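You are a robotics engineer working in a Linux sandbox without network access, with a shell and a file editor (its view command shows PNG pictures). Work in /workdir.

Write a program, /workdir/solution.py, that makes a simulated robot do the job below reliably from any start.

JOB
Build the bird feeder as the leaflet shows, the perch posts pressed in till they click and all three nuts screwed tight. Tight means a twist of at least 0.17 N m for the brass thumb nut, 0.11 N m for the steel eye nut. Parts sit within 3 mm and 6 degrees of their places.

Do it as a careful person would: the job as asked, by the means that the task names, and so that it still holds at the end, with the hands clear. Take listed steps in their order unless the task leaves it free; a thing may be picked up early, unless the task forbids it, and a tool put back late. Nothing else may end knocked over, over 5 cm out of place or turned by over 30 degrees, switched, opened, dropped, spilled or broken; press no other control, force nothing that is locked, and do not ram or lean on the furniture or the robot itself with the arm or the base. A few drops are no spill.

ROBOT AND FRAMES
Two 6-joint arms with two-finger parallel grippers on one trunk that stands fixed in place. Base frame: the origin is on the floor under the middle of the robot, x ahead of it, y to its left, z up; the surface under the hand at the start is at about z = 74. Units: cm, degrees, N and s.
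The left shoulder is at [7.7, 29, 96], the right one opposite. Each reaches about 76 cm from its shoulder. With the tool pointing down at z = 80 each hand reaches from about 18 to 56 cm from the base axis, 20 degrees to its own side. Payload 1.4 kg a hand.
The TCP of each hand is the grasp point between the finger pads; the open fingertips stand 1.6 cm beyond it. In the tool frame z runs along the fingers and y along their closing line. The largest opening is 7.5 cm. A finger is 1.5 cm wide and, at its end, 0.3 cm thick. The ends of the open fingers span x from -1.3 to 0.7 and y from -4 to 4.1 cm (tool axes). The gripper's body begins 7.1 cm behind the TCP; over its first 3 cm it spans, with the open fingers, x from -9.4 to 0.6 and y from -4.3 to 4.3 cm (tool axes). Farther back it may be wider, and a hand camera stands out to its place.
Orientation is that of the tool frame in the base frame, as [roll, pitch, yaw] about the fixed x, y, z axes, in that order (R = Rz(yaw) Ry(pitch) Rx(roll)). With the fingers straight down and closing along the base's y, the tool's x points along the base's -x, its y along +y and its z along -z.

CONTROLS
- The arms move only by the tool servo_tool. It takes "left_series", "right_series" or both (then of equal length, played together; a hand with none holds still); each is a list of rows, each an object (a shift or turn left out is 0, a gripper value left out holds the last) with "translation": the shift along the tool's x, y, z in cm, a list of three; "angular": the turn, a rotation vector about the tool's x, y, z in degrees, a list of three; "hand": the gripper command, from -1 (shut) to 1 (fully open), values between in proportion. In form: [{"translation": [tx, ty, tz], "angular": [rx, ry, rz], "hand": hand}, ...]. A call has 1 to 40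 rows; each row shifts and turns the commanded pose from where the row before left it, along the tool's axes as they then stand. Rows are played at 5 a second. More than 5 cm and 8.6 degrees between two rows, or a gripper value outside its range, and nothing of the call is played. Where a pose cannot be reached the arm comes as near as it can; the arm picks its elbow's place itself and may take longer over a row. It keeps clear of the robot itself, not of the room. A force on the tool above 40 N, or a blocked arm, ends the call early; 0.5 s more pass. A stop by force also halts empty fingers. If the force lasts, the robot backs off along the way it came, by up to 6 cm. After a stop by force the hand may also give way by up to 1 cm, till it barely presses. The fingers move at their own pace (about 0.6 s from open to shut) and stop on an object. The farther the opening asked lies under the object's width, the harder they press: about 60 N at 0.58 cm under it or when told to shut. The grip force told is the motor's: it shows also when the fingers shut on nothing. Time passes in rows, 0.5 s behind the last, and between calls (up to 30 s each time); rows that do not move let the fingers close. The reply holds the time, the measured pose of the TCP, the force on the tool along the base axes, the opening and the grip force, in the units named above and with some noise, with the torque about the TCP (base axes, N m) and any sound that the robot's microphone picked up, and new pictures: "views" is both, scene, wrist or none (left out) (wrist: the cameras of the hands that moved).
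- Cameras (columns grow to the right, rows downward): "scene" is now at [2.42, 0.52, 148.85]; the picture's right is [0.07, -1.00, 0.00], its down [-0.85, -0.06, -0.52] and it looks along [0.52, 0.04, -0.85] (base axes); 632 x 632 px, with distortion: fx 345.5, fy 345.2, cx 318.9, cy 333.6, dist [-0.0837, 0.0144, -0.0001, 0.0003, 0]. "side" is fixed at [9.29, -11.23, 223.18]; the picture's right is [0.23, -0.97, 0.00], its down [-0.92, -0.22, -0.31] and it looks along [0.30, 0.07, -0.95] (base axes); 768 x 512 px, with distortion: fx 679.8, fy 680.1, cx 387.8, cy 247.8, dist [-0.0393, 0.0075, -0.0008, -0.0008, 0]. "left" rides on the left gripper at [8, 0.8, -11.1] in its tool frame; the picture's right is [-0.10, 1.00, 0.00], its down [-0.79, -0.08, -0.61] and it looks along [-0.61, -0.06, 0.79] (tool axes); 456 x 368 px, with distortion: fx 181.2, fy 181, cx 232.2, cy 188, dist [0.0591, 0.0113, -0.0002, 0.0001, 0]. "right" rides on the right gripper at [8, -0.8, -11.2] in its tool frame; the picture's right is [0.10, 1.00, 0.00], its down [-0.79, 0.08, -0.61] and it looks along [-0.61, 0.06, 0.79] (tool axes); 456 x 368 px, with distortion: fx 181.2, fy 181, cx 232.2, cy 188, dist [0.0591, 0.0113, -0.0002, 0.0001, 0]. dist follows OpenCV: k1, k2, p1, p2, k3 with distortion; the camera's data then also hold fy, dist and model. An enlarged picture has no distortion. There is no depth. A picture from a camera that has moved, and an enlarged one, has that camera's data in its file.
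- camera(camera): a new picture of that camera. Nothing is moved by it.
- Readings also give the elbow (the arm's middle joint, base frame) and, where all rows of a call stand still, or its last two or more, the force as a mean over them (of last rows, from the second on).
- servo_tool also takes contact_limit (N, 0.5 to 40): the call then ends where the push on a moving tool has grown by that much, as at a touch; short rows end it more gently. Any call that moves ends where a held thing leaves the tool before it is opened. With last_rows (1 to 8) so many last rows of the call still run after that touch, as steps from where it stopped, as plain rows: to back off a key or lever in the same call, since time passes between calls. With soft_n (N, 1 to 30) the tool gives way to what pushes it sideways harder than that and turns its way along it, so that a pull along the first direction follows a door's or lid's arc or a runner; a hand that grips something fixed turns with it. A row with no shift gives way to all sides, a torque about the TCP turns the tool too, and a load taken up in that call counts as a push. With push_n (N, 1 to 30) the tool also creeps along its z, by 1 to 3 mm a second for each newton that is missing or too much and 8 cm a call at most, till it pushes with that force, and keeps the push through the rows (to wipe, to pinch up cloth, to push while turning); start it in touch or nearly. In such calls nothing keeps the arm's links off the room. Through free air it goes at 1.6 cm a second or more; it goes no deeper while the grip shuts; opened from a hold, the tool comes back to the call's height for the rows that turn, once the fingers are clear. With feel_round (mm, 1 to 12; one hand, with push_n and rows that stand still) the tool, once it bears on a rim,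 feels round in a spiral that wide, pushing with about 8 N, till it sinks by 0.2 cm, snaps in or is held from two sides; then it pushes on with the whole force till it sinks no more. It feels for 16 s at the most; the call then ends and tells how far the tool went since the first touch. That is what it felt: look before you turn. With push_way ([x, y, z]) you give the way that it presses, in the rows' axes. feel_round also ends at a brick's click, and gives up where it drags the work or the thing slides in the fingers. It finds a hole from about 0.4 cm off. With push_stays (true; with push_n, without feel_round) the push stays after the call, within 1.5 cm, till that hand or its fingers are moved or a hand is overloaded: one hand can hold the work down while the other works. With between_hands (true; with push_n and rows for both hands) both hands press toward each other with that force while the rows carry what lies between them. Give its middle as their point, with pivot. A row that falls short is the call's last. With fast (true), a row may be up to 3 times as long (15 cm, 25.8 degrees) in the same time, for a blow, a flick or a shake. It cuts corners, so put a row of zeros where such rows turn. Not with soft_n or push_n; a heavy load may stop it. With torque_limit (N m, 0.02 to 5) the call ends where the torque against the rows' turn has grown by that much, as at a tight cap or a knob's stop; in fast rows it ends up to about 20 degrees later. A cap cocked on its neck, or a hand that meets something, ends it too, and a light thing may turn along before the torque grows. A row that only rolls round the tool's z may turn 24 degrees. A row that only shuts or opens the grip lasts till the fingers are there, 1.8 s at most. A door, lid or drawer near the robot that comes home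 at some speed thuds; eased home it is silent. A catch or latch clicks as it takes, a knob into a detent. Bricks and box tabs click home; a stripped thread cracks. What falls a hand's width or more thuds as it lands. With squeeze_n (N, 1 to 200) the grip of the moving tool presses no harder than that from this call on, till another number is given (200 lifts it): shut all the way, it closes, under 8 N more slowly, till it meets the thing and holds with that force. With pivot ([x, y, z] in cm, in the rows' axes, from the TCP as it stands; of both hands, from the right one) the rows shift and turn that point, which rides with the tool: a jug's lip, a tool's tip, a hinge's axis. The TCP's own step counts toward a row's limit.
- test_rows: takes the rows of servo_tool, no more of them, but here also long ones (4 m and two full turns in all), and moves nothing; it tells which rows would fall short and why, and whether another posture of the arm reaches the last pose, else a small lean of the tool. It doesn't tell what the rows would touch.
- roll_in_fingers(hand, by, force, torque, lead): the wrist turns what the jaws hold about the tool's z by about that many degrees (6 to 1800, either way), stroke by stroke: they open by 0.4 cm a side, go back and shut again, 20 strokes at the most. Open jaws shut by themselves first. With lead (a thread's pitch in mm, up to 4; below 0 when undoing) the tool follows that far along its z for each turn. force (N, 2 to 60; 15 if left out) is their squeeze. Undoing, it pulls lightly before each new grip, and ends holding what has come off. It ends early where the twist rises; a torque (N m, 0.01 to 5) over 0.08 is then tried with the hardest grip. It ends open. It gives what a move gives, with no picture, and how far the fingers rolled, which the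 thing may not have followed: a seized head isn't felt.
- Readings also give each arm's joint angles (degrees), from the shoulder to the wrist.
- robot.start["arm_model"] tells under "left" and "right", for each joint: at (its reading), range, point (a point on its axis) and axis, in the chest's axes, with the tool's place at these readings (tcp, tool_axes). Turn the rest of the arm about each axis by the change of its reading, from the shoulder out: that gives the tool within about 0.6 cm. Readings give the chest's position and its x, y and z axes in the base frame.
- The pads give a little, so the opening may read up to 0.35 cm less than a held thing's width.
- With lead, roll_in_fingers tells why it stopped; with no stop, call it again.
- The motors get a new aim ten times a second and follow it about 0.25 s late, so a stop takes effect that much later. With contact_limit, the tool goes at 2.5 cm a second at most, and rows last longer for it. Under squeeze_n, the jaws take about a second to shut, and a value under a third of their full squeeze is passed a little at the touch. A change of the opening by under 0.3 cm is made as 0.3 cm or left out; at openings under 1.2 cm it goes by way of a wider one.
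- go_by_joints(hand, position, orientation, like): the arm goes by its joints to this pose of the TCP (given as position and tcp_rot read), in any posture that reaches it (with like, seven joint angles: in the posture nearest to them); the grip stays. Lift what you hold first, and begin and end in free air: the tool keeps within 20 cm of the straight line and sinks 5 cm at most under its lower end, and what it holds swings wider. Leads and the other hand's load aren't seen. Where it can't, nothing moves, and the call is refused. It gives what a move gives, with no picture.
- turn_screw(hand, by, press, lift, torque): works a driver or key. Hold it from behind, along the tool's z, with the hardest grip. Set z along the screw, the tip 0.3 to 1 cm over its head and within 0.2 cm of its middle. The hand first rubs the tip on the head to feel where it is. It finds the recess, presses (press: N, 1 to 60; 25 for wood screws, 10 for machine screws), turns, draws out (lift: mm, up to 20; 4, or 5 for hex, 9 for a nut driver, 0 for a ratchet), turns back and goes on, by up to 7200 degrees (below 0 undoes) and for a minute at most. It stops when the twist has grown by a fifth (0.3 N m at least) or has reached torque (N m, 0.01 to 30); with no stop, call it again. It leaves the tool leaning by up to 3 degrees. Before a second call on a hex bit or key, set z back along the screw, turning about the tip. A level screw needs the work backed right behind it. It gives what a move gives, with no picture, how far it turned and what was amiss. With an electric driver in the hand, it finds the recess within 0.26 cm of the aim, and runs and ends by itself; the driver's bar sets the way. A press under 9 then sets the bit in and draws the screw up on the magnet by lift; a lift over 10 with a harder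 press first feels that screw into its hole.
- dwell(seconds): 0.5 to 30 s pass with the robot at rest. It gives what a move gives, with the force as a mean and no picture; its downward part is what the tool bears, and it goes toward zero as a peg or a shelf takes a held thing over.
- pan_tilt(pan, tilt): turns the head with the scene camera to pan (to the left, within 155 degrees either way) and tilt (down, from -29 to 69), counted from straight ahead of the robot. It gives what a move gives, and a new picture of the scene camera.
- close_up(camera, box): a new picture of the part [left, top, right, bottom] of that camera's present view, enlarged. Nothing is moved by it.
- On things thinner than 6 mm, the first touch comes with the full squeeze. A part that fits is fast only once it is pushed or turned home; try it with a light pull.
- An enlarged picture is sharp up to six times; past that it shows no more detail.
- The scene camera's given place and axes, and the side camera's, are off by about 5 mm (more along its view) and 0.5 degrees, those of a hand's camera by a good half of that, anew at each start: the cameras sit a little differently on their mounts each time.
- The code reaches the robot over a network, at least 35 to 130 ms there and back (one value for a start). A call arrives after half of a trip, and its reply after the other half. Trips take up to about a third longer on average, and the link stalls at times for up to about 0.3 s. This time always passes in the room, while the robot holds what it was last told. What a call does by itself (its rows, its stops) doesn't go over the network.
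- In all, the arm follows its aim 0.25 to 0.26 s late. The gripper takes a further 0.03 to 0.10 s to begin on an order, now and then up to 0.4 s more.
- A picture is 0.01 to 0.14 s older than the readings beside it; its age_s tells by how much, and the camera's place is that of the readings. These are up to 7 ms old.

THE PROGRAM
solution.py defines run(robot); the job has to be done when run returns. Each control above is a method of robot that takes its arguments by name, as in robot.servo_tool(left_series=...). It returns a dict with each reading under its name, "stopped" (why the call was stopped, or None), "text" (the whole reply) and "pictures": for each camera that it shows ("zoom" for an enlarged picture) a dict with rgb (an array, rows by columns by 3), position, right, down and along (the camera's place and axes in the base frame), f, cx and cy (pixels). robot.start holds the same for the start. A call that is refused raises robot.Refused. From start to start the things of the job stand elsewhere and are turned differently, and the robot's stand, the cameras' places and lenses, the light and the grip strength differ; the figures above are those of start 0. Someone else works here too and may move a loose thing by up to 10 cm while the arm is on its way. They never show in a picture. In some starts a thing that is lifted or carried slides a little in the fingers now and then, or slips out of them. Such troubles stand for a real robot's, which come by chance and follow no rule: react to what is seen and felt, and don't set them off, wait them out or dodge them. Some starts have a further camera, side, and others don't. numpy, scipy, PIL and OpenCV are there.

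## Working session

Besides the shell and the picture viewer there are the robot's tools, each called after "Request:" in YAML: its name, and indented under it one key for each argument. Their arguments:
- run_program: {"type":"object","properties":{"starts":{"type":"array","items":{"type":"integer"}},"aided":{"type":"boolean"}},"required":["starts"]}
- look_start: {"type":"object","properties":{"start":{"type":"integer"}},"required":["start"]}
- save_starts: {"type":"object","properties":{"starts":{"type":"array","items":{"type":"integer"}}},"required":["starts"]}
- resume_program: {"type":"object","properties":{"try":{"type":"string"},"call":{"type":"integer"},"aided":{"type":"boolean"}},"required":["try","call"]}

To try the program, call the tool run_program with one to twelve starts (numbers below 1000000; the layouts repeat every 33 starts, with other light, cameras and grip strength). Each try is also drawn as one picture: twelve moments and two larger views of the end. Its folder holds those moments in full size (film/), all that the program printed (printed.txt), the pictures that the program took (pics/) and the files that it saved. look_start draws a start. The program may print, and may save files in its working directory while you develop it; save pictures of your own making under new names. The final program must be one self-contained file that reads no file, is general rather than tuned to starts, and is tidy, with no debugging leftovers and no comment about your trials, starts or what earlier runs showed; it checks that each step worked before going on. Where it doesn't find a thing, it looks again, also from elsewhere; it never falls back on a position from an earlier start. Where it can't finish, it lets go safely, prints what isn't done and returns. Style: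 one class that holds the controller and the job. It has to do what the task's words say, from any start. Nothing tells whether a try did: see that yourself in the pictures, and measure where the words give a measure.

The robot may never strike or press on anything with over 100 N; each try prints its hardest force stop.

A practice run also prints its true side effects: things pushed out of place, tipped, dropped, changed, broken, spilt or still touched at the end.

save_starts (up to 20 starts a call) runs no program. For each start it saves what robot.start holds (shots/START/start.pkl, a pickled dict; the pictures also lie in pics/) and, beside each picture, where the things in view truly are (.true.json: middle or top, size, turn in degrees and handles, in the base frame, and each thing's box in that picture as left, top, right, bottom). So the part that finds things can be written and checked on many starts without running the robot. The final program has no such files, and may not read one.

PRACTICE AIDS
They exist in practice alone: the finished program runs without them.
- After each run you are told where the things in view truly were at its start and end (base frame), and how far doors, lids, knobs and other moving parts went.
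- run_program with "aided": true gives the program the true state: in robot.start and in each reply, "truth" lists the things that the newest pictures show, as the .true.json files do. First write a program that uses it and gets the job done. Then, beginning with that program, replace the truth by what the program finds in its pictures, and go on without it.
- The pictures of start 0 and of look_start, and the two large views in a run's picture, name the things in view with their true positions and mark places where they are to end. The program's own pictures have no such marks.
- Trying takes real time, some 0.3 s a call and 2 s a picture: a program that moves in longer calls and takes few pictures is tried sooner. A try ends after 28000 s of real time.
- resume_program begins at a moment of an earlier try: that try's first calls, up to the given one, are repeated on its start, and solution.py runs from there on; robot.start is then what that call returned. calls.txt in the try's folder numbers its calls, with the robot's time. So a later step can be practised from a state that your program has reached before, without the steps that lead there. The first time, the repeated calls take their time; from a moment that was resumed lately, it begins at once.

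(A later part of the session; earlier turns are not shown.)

```bash
cd /workdir && python3 tools/pics.py 041_start57 540 543 572 576 597 644 && cat src/20_fit.py && grep -n "def pane_shape" -A12 src/10_shapes.py
```

```text
# ---------------------------------------------------------------- fitting shapes to pictures
# Poses here are those of a thing in the camera's frame; pictures are free of distortion.

NOTHING = np.zeros((0, 14, 4))
CONTRAST = dict(glass=0.06, drab=0.08)    # the step in tone that makes half an edge, for materials with faint ones


def camera_pose(picture):
    u, _, v = np.linalg.svd(np.c_[picture['right'], picture['down'], picture['along']])
    return frame(u @ v, picture['position'])


def pixels(picture, P):
    ray = P[..., :2] / np.maximum(P[..., 2:], 0.5)
    if 'dist' in picture:
        r2 = np.minimum((ray ** 2).sum(-1, keepdims=True), 4)
        ray = ray * (1 + picture['dist'][0] * r2 + picture['dist'][1] * r2 ** 2)
    return ray * picture['f'] + [picture['cx'], picture['cy']]


def hidden(P, solids):
    """Which points have a solid between them and the origin."""
    if not len(solids) or not len(P):
        return np.zeros(len(P), bool)
    S = solids.astype(np.float32)
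    rate = (P.astype(np.float32) @ S[..., :3].reshape(-1, 3).T).reshape(len(P), *S.shape[:2])
    rate[np.abs(rate) < 1e-6] = 1e-6
    t = -S[..., 3] / rate
    enter, leave = np.where(rate < 0, t, -np.inf).max(2), np.where(rate > 0, t, np.inf).min(2)
    return ((enter < leave) & (enter < 1) & (leave > 0)).any(1)


def visible_edges(picture, shape, T, others):
    """Edge points in sight, their normals in the picture, which are on the outline, and their rows."""
    E = shape['edges']
    sight = unit(E[:, :3] - inv(T)[:3, 3])
    across = unit(np.cross(E[:, 3:6], sight))
    P = E[:, :3] + across * E[:, 12:]
    facing = -np.einsum('nfk,nk->nf', E[:, 6:12].reshape(-1, 2, 3), sight)
    round_body = E[:, 12] != 0
    C = apply(T, P)
    uv = pixels(picture, C)
    size = np.array(picture['rgb'].shape[1::-1])
    i = np.flatnonzero((round_body | (facing.max(1) > 0.08)) & (C[:, 2] > 2) & (uv > 3).all(1) & (uv < size - 4).all(1)
                       & (np.abs((E[:, 3:6] * sight).sum(1)) < 0.97))
    i = i[~hidden(C[i], np.concatenate([moved_solids(T, shape['solids'], -shape['shrink']), others]))]
    outward = across[i] * np.sign(E[i, 12:] + ((E[i, 6:9] + E[i, 9:12]) * across[i]).sum(1, keepdims=True))
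    along = unit(pixels(picture, apply(T, P[i] + 0.01 * E[i, 3:6])) - uv[i])
    normals = along[:, ::-1] * [-1, 1]
    normals *= np.where((normals * (pixels(picture, apply(T, P[i] + 0.01 * outward)) - uv[i])).sum(1) < 0, -1, 1)[:, None]
    return P[i], normals, (round_body | (facing.min(1) < 0))[i], i


def pixel_rates(picture, T, P):
    """How the points' pixels move with the six-vector of the pose."""
    C = apply(T, P)
    A = np.zeros((len(P), 2, 3))
    A[:, 0, 0] = A[:, 1, 1] = picture['f'] / C[:, 2]
    A[:, :, 2] = -picture['f'] * C[:, :2] / C[:, 2:] ** 2
    A = A @ T[:3, :3]
    return np.concatenate([A, np.cross(P[:, None], A)], 2)


def tones(picture):
    """Log brightness, red against blue, and green against both."""
    if 'tones' not in picture:
        g = np.log(cv2.GaussianBlur(picture['rgb'].astype(np.float32), (0, 0), 0.7) + 25)
        picture['tones'] = np.dstack([g.mean(2), 1.5 * (g[..., 0] - g[..., 2]), 2 * g[..., 1] - g[..., 0] - g[..., 2]])
    return picture['tones']


def edge_maps(picture, level):
    """Edge strength (0 to 1) for eight directions, in a picture made `level` times smaller."""
    if level not in picture:
        small = cv2.resize(tones(picture), None, fx=1 / level, fy=1 / level, interpolation=cv2.INTER_AREA)
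        gx, gy = cv2.Sobel(small, cv2.CV_32F, 1, 0) / 4, cv2.Sobel(small, cv2.CV_32F, 0, 1) / 4
        a, b = (gx * gx - gy * gy).sum(2), 2 * (gx * gy).sum(2)
        power = [np.maximum(a * float(np.cos(t)) + b * float(np.sin(t)), 0) for t in np.arange(8) * np.pi / 4]
        picture[level] = np.array([cv2.GaussianBlur(e / (e + 0.02), (0, 0), 0.8) for e in power])
    return picture[level]


def rough_poses(picture, shape, T, cov, others, rng):
    """The few best poses within the covariance, by an annealed random search."""
    P, normals = visible_edges(picture, shape, T, others)[:2]
    if len(P) < 8:
        return [T]
    some = rng.permutation(len(P))[:160]
    P, normals = P[some], normals[some]
    J = pixel_rates(picture, T, P)
    H = np.einsum('nai,naj->ij', J, J) / len(P)
    doubt = np.sqrt(np.trace(H @ cov))
    if doubt < 2:
        return [T]
    uv = pixels(picture, apply(T, P))
    way = np.round(np.arctan2(normals[:, 1], normals[:, 0]) * 8 / np.pi).astype(int) % 8
    prior, best, scatter = np.linalg.inv(cov), np.zeros((1, 6)), 1.5 * cov
    for level in [n for n in (8, 4, 2) if n < max(doubt / 3, 2.1)]:
        maps = edge_maps(picture, level)
        for narrow in (1.0, 0.6):
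            tried = np.repeat(best, 900 // len(best), 0)
            tried = np.vstack([best, tried + rng.multivariate_normal(np.zeros(6), scatter, len(tried), check_valid='ignore')])
            at = ((uv.ravel() + tried @ J.reshape(-1, 6).T).reshape(len(tried), -1, 2) + 0.5) / level
            at = np.clip(at, 0, np.array(maps.shape[:0:-1]) - 1).astype(np.int32)
            score = maps[way, at[..., 1], at[..., 0]].mean(1) - 0.004 * ((tried @ prior) * tried).sum(1)
            best = tried[np.argsort(-score)[:30]]
            scatter = np.linalg.inv(prior + H / (level * narrow) ** 2)
    distinct = []
    for d in best:
        if all((d - e) @ H @ (d - e) > 16 for e in distinct):
            distinct.append(d)
    return [T @ step(d) for d in distinct[:3]] + [T]


def sample(image, uv):
    uv = uv.astype(np.float32)
    return cv2.remap(image, uv[..., 0], uv[..., 1], cv2.INTER_LINEAR, borderMode=cv2.BORDER_REPLICATE)


def edge_peaks(picture, uv, normals, reach, contrast=0.11):
    """Offsets and strengths (0 to 1) of the edges that cross each normal."""
    across = normals[:, None] * np.arange(-reach - 2, reach + 3)[:, None]
    along = normals[:, ::-1] * [-1, 1]
    strip = sum(sample(tones(picture), (uv + along * k)[:, None] + across) for k in (-1.5, 0, 1.5)) / 3
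    g = np.linalg.norm(strip[:, 2:] - strip[:, :-2], axis=2)
    a, b, c = g[:, :-2], g[:, 1:-1], g[:, 2:]
    peak = (b >= a) & (b > c)
    offsets = np.arange(-reach, reach + 1) + np.where(peak, 0.5 * (a - c) / np.minimum(a - 2 * b + c, -1e-6), 0)
    return offsets, np.where(peak, b * b / (b * b + contrast ** 2), 0)


def refine_pose(picture, shape, T, expected, cov, others, widths=(4, 2, 1)):
    """Draws the edges onto the picture's.  Gives the pose, how well it fits, and what the picture
    alone says about it (information matrix and vector)."""
    prior = np.linalg.inv(cov)
    for width in widths:
        P, normals, outline, _ = visible_edges(picture, shape, T, others)
        if len(P) < 8:
            return dict(pose=T, score=0.0, count=len(P))
        C = apply(T, P)
        J = np.einsum('na,nai->ni', normals, pixel_rates(picture, T, P))
        fuzz = max(1.0, 0.02 * picture['f'] / np.median(C[:, 2]))
        width = max(width, fuzz)
        offsets, strength = edge_peaks(picture, pixels(picture, C), normals, int(3 * width + 1), CONTRAST.get(shape['colour'], 0.11))
        d, off = np.zeros(6), delta(expected, T)
        for _ in range(6):
            w = strength * np.exp(-0.5 * ((offsets - (J @ d)[:, None]) / width) ** 2)
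            total = w.sum(1)
            aim = (w * offsets).sum(1) / (total + 1e-9)
            weight = min(1, 40 / len(P)) / (0.6 * width) ** 2 * total / (total + 0.25)
            H, b = (J.T * weight) @ J, J.T @ (weight * aim)
            d = np.linalg.solve(H + prior, b - prior @ off)
        T = T @ step(d)
    off = delta(expected, T)
    return dict(pose=T, score=w.max(1).mean(), count=len(P), info=H, pull=b - H @ d, odd=off @ prior @ off,
                inside=(pixels(picture, C) - (2 + 4 * fuzz) * normals)[outline | ~outline.any()])


def fit_pose(picture, shape, T, cov, others, rng):
    fits = [refine_pose(picture, shape, start, T, cov, others) for start in rough_poses(picture, shape, T, cov, others, rng)]
    return max(fits, key=lambda f: f['score'] - 0.002 * f.get('odd', 0))

209:def pane_shape(a=6.9, b=0.15, high=7.6):
210-    return make_shape(prism(rectangle(a, b), 0, high, 0.3), [box((-a, a), (-b, b), (0, high))], 'glass', 0.04)
211-
212-
213-def roof_shape(a=10.5, b=7.2, ridge=1.2, top=5.5, under=3.7, thick=0.79, hole=7.4, radius=0.36):
214-    beam = [(-ridge, under), (ridge, under), (ridge, top), (-ridge, top)]
215-    slope = np.array([(ridge, under), (b, 0), (b, thick), (ridge, under + thick)])
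216-    edges, solids = prism(beam, -a, a, 0.4), [extrude(beam, -a, a)]
217-    for profile in (slope, slope[::-1] * [-1, 1]):
218-        edges += prism(profile, -a, a, 0.5)
219-        solids.append(extrude(profile, -a, a))
220-    edges = moved_edges(ALONG_X, edges)
221-    for x in (hole, -hole):
```

View /workdir/tmp/a.jpg

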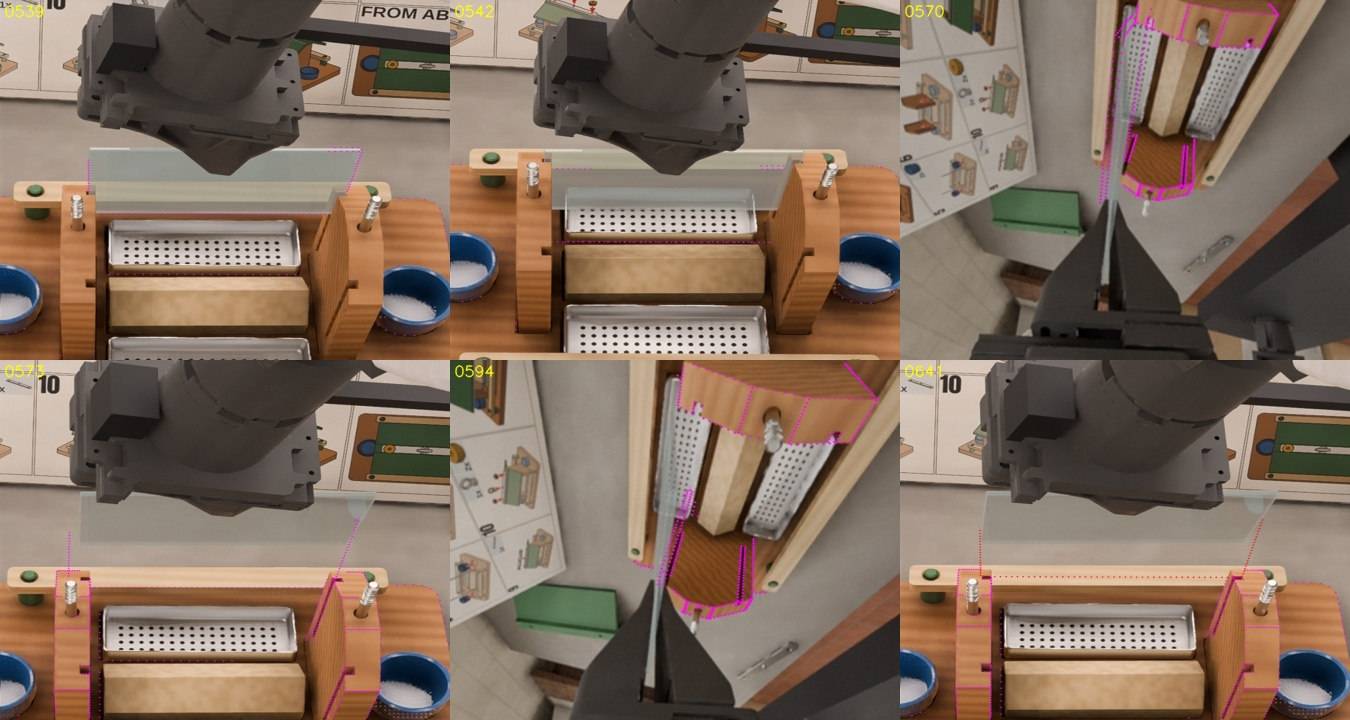

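```bash
cd /workdir && wc -l src/*.py && ls runs | tail -12
```

```text
   192 src/00_head.py
   275 src/10_shapes.py
   166 src/15_gripper.py
   163 src/20_fit.py
   103 src/25_find.py
   116 src/27_grips.py
   327 src/30_class.py
   252 src/35_search.py
    91 src/37_watch.py
   108 src/40_plan.py
   288 src/45_choose.py
   257 src/50_move.py
   310 src/55_fit_in.py
   246 src/60_room.py
   143 src/70_job.py
  3037 total
039_start1
039_start12
039_start5
039_start6
040_start25
040_start30
041_start53
041_start54
041_start55
041_start56
041_start57
041_start59
```

```bash
cd /workdir && cat src/55_fit_in.py
```

```text
    # ------------------------------------------------------------ fitting parts in

    def mates(self, name, place):
        """For each foot of a part at its place, the fitted part that it meets there."""
        others = [n for n in self.seat if kind(n) == MATES.get(kind(name))]
        return [min(others, key=lambda n: np.linalg.norm(self.seat[n][:2, 3] - foot[:2]))
                for foot in apply(place, PLACES[kind(name)].feet) if others]

    def followed(self, name, place):
        """A place on the floor, shifted and turned as the parts that it meets sit within their play."""
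        mouths = apply(place, PLACES[kind(name)].feet + PLACES[kind(name)].rises[0] * UP)
        off = np.array([apply(self.value[n] @ inv(self.seat[n]), p) - p for n, p in zip(self.mates(name, place), mouths)])
        if not len(off):
            return place
        arm = mouths - mouths.mean(0)
        yaw = np.cross(arm, off)[:, 2].sum() / ((arm ** 2).sum() + 1)
        return shift(*np.clip(off.mean(0), -0.25, 0.25)) @ place @ turn(2, yaw / DEG)

    def over(self, name, place, height=0.0):
        """The tool pose that holds a part some way above a place on the floor."""
        return self.pose('floor') @ shift(0, 0, height) @ self.followed(name, place) @ inv(self.value[name])

    def offsets(self, name, place):
        """How far the feet of a part are from where they belong: sideways, and each one's height."""
        feet = PLACES[kind(name)].feet
        off = apply(inv(self.pose('floor')) @ self.pose(name), feet) - apply(self.followed(name, place), feet)
        self.note('offsets', off.ravel())
        return np.linalg.norm(off[:, :2], axis=1).max(), off[:, 2]

    def sight(self, camera, name, place):
        """Takes close looks at a part over its place, and at what it meets there."""
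        T, feet = self.pose(name), PLACES[kind(name)].feet
        others = ['floor'] + sorted(set(self.mates(name, place))) + ['bar'] * (kind(name) == 'thumb')
        seen = [self.inspect(camera, name, others, 2.5)]
        for foot in apply(T, feet) if camera in SIDE and np.ptp(feet[:, 0]) > 13 else []:
            ray = apply(inv(self.pose(self.eye(camera))), foot)
            if np.abs(ray[:2]).max() < 0.9 * ray[2]:
                picture = self.zoom(camera, [foot], 3.0)
                seen.append([self.refit(picture, n) for n in others + [name]][-1])
        return any(seen) or seen[0]

    def watch(self, hand, name, place):
        """Follows the floor and a part at its place; a long part is also looked at from the head."""
        self.follow('floor')
        long = np.ptp(PLACES[kind(name)].feet[:, 0]) > 13
        seen = [self.sight(camera, name, place) for camera in ['scene'] * int(long) + [hand]]
        return any(seen) or seen[-1]

    def bring_over(self, hand, place, clear):
        """Carries a part to `clear` above the height at which it first meets its place."""
        name = self.held(hand)
        rise = PLACES[kind(name)].rises[0]
        self.park(OTHER[hand])
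        self.follow('floor')
        self.hover(hand, self.over(name, place), rise + np.array([4, 2.5, 1.5]))
        self.follow('floor')
        self.look_around(hand)
        self.inspect(hand, name, sorted(set(self.mates(name, place))), 4)
        self.insist(self.glide(hand, self.over(name, place, rise + clear + 0.2), 1.5))
        self.sight('scene', name, place)
        self.sight(hand, name, place)

    def probe(self, hand, place, rise, stir, twist=0.0):
        """Lowers a part a little past the height `rise` above its place, stirring it as widely as given (cm,
        degrees).  True if it felt no rim."""
        name, depth = self.held(hand), min(rise - 0.13, 0.8)

        def sunk():
            return rise - self.offsets(name, place)[1].mean()

        level, axis = shift(0, 0, sunk()) @ self.command[hand], self.value[name]
        shares = np.linspace(0, 1, 20 if stir or twist else 4)
        phases = self.rng.uniform(0, 7) + np.arange(len(shares)) * 60 * DEG
        way = [shift(stir * r * np.cos(a), stir * r * np.sin(a), z) @ level @ axis @ turn(2, twist * r * np.sin(a)) @ inv(axis)
               for r, a, z in zip(0.25 + 0.75 * shares, phases, -0.5 * shares)]
        self.insist(self.play({hand: [shift(0, 0, 0.1) @ level] + way + [shift(0, 0, -0.6) @ level]}))
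        for _ in range(3):
            if self.reply[hand + '_force'][2] > 3.5 or sunk() > depth - 0.08:
                break
            self.insist(self.slide(hand, (sunk() - depth - 0.05) * UP, 0.15))
        self.note('probed', round(sunk(), 2), self.reply[hand + '_force'], self.reply[hand + '_ft_torque'])
        return sunk() - 0.025 * max(self.reply[hand + '_force'][2], 0) > depth - 0.18

    def lead_in(self, hand, place, rise, clear, on_rod):
        """Lowers a part into the mouth of a hole or groove, or onto a rod, `rise` above its place.  While
        it bears on the rim, it is lifted and tried again, each time a little farther aside; a part that
        already rides on a rod is turned about it instead."""
        name = self.held(hand)
        reach, phase = max(np.abs(PLACES[kind(name)].feet).max(), 4), self.rng.uniform(0, 360)
        inward = -0.06 * np.sign(place[1, 3]) * (kind(name) == 'pane')    # the groove's inner lip slopes into it
        for attempt in range(9):
            x, y, _ = turn(2, phase + 137 * attempt)[:3, 0] * 0.095 * np.sqrt(max(attempt - 1, 0))
            yaw = self.rng.normal(0, 0.028 * attempt * (attempt > 1))
            if on_rod:
                T = self.pose(name)
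                yaw = heading((inv(T) @ self.pose('floor') @ place)[:2, 0]) + 10 * yaw
                self.insist(self.glide(hand, shift(0, 0, rise + clear - self.offsets(name, place)[1].mean()) @ T @ turn(2, yaw) @ inv(self.value[name])))
                felt_in = self.probe(hand, place, rise, 0, 3 * (attempt > 0))
            else:
                aim = shift(x, y + inward, 0) @ place @ turn(2, 0.5 * yaw / reach / DEG)
                self.home_in(hand, lambda: self.over(name, aim, rise + clear), 0.13, 3)
                felt_in = self.probe(hand, place, rise, 0.3 * (attempt % 3 < 2))
            if felt_in:
                self.watch(hand, name, place)
                aside, heights = self.offsets(name, place)
                if heights.max() < rise - 0.25 and np.ptp(heights) < 0.7 and aside < 0.7:
                    return
            self.insist(self.slide(hand, (rise + clear + 0.1 - self.offsets(name, place)[1].min()) * UP, 0.45))
            self.watch(hand, name, place)
        raise Trouble(f'{name} does not go in')

    def lower(self, hand, place, height):
        """Takes a part that has been led in down to some height above its place; where it sticks, it is
        eased off and set square."""
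        name, sticks = self.held(hand), 0
        for most in [1.5] + [4] * 12:
            left = self.offsets(name, place)[1].mean() - height
            if left < 0.25:
                return
            stopped = self.slide(hand, -min(left, most) * self.pose('floor')[:3, 2], 0.5, contact_limit=7)
            self.note('lowered', stopped, self.reply[hand + '_force'])
            if self.offsets(name, place)[1].mean() - height < 0.25 + 0.2 * bool(stopped) and left < 1.5:
                return
            if stopped:
                self.insist(self.slide(hand, 0.4 * UP, 0.4))
                self.watch(hand, name, place)
                self.insist(self.nudge(hand, self.over(name, place, self.offsets(name, place)[1].mean()), 0.3))
            else:
                self.follow('floor')
                self.inspect('scene' if kind(name) == 'pane' else hand, name, ['floor'], 2.5)
            aside, heights = self.offsets(name, place)
            sticks += bool(stopped)
            if sticks > 4 or np.ptp(heights) > 1 or aside > 0.7:
                break
        raise Trouble(f'{name} jams')

    def fit_in(self, hand, target):
        """Puts the part that a hand holds into the feeder, at a pose in the room, and checks its seat."""
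        name, clicks = self.held(hand), self.clicks
        place, rises = inv(self.pose('floor')) @ target, PLACES[kind(name)].rises
        seat = self.nearest_alike(name, min(self.free_places(name), key=lambda T: apart(T, place)[0]), place)
        if kind(name) in NUTS:
            return self.start_nut(hand, seat)
        clear = 0.65 if kind(name) == 'pane' else 0.3
        self.bring_over(hand, place, clear)
        for rise, below in zip(rises, rises[1:] + [-0.3]):
            self.lead_in(hand, place, rise, clear, rise < rises[0])
            self.lower(hand, place, below + 0.4)
        self.let_go(hand, 'floor')
        self.lift(hand)
        self.check_seat(hand, name, seat)
        self.seated(name, seat, spread((0.06, 0.06, 0.04), 0.3))
        if kind(name) == 'post' and self.clicks > clicks:
            self.fast.add(name)

    def check_seat(self, hand, name, seat):
        """Makes sure that a part that was let go has sunk into its place."""
        def there():
            aside, heights = self.offsets(name, seat)
            play = 0.45 + 0.2 * (kind(name) == 'pan')    # the height of its thin rim is hard to see
            return max(aside, heights.max()) < play and np.ptp(heights) < 0.5 and tilt(inv(seat) @ self.value[name]) < 9

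        seen = [self.watch(hand, name, seat)]
        self.note('left at', seen, there())
        if seen[0] and there():
            return
        self.park(hand)
        self.loosen(name, spread((0.1, 0.1, 0.2), 1.5))
        seen.append(self.sight('scene', name, seat))
        self.note('left at', seen, there())
        if there() and (True in seen or False not in seen):
            return
        picture, left = self.zoom('scene', apply(self.pose(name), self.shape(name)['corners']), 2.5), self.value[name]
        as_left = self.fit(picture, name)['score']
        self.enter(name, self.followed(name, seat), spread(0.05, 0.3), 'floor')
        as_seated = self.fit(picture, name)
        self.note('as seated', as_left, as_seated['score'], as_seated['moved'])
        if as_seated['score'] > max(as_left - 0.04, 0.58) and as_seated['moved'] < 0.25:
            return
        self.enter(name, left, spread(0.15, 1.5), 'floor')
        if True not in seen:
            self.forget(name)
        raise Trouble(f'{name} does not sit in its place')

    # ------------------------------------------------------------ posts and nuts

    def press_post(self, name):
        """Takes a post from above and presses it down till it clicks."""
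        G = (shift(0, 0, 3.1) @ turn(2, np.arange(0, 360, 15))[:, None] @ turn(1, 180 + np.arange(-30, 31, 5))).reshape(-1, 4, 4)
        move = self.best_hold(name, (G, np.full(len(G), 1.59), 3 * (1 + G[:, 2, 2])), self.obstacles([name]))
        if not move:
            raise Trouble(f'{name} is out of reach')
        hand, clicks = move['hand'], self.clicks
        self.close_on(move)
        start = self.command[hand]
        for _ in range(16):
            stopped = self.slide(hand, -0.35 * UP, 0.18)
            self.note('press', self.reading[hand][:3, 3], self.reply[hand + '_force'], self.clicks - clicks)
            if self.clicks > clicks or stopped or self.reply[hand + '_force'][2] > 34:
                break
        self.play({hand: straight(self.command[hand], start, 0.7)})
        self.grip(hand, 3.0)
        self.lift(hand)
        if self.clicks > clicks:
            self.fast.add(name)
        elif self.setbacks < 2:
            raise Trouble(f'{name} does not click')

    def stroke(self, hand, name, place, G):
        """The widest stroke that a hand can make about a nut's place at the grasp G: gives the place turned
        to the middle of the stroke, and half its span."""
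        tools = self.pose('floor') @ shift(0, 0, 0.3) @ place @ turn(2, np.arange(0, 360, 5)) @ G
        fingers, body = self.clearances(hand, tools, WRENCH[kind(name)][0], self.obstacles([name]))
        runs = run_lengths((joint_room(self.angles_for(hand, tools)) > 4) & (fingers > 0.03) & (body > 0.5))
        runs *= joint_room(self.angles_for(hand, shift(0, 0, 3.3) @ tools)) > 2    # it comes and leaves at the start
        half = 2.5 * (runs.max() - 1)
        return place @ turn(2, 5 * runs.argmax() - half), half

    def swing(self, hand, name, place, G, angle, heights, pace, **options):
        """Takes the tool round a nut's place to an angle, and from one height to another, in rows of `pace`
        degrees.  Gives whether a twist stopped it, and how far it turned clockwise."""
        axis = self.pose('floor') @ self.followed(name, place)

        def now():
            return heading((inv(axis) @ self.pose(hand) @ inv(G))[:2, 0])

        start = now()
        count = 2 + int(abs(angle - start) / pace)
        way = [self.commanded(hand, axis @ shift(0, 0, z) @ turn(2, a) @ G)
               for a, z in zip(np.linspace(start, angle, count)[1:], np.linspace(*heights, count)[1:])]
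        stopped = self.play({hand: way}, fast=pace > 5, **options)
        self.note('swung', stopped, round(start), round(now()), self.reply[hand + '_force'], self.reply[hand + '_ft_torque'], self.width[hand])
        if stopped and 'torque' not in stopped:
            raise Trouble(stopped)
        return bool(stopped), start - now()

    def start_nut(self, hand, seat):
        """Sets the nut that a hand holds on its thread and gives it a first stroke."""
        name = self.held(hand)
        rise = PLACES[kind(name)].rises[0]
        place, half = self.stroke(hand, name, seat, inv(self.value[name]))
        if half < 45:
            raise Trouble(f'there is no room to turn {name}')
        self.bring_over(hand, place @ turn(2, half), 0.2)
        for attempt in range(7):
            aim = shift(*self.rng.normal(0, 0.025 * attempt, 2)) @ place @ turn(2, half)
            self.home_in(hand, lambda: self.over(name, aim, rise + 0.2), 0.07)
            self.sight(hand, name, place)
            self.home_in(hand, lambda: self.over(name, aim, rise + 0.15), 0.08, 2)
            self.insist(self.slide(hand, (rise - 0.5 - self.offsets(name, place)[1][0]) * UP, 0.15))
            self.watch(hand, name, place)
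            G = inv(self.value[name])
            self.swing(hand, name, place, G, -half, (rise - 0.4, rise - 0.45), 8, torque_limit=0.15)
            self.watch(hand, name, place)
            aside, (height,) = self.offsets(name, place)
            if (aside < 0.25 and height < rise - 0.2) or self.holds_fast(hand):
                self.leave_in(hand, seat)
                self.swing(hand, name, place, G, half, (rise - 0.3, rise + 0.2), 22)
                return self.lift(hand)
            self.swing(hand, name, place, G, half, (rise + 0.3, rise + 0.3), 8)
        raise Trouble(f'{name} does not find its thread')

    def tighten(self, name):
        """Turns a nut down its thread with quick strokes till it bears, and then slowly till it is tight."""
        opening, pinch, twist = WRENCH[kind(name)]
        leans = {lean: shift(0, 0, pinch) @ turn(1, 180 + lean) @ shift(0.1, 0, -1) for lean in (0, 10, -10, 20, -20)}
        hand, lean, place, half = max(((h, lean, *self.stroke(h, name, self.seat[name], G)) for h in SIDE for lean, G in leans.items()),
                                      key=lambda option: option[3] - 0.8 * abs(option[1]))
        self.note('stroke', hand, lean, half)
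        if half < 55:
            raise Trouble(f'there is no room to turn {name}')
        G, bears = leans[lean], name in self.fast

        def height():
            return self.offsets(name, place)[1][0]

        def start():
            """The fingers take the eye square: by the faces of its ring, or by its rim."""
            return half - (half - heading((inv(place) @ self.value[name])[:2, 0])) % 90 * (name == 'eye')

        def tool():
            return self.pose('floor') @ self.followed(name, place) @ shift(0, 0, height()) @ turn(2, half) @ G

        self.park(OTHER[hand])
        self.hover(hand, tool(), (5, 4, 3), opening)
        self.look_around(hand)
        self.watch(hand, name, place)
        self.insist(self.glide(hand, tool(), 1.0))
        self.swing(hand, name, place, G, start(), (height(), height()), 22)
        for _ in range(int(2400 / half)):
            if self.watch(hand, name, place) is False and not self.inspect('scene', name):
                raise Trouble(f'{name} is not on its thread')
            z, stops = height() - 0.12 * (height() > 0.55), 0
            self.grip(hand, 0, 50 if bears else 15)
            if bears:
                turned, end = 0, max(start() - 60, -half)
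                while bears and stops < 3:
                    bears, more = self.swing(hand, name, place, G, end, (z, z), 3, torque_limit=twist)
                    turned, stops = turned + more, stops + bears * (1 + (more < 2.5))
            else:
                bears, turned = self.swing(hand, name, place, G, -half, (z, z - PITCH * half / 180), 22, torque_limit=0.15)
            self.value[name] = self.value[name] @ shift(0, 0, -PITCH * turned / 360) @ turn(2, -turned)
            self.loosen(name, spread((0.02, 0.02, 0.05), (0.3, 0.3, 4)))
            self.grip(hand, opening)
            self.swing(hand, name, place, G, half if stops >= 3 else start(), (height(), height()), 22)
            if stops >= 3:
                self.fast.add(name)
                return self.lift(hand)
        raise Trouble(f'{name} does not get tight')
```

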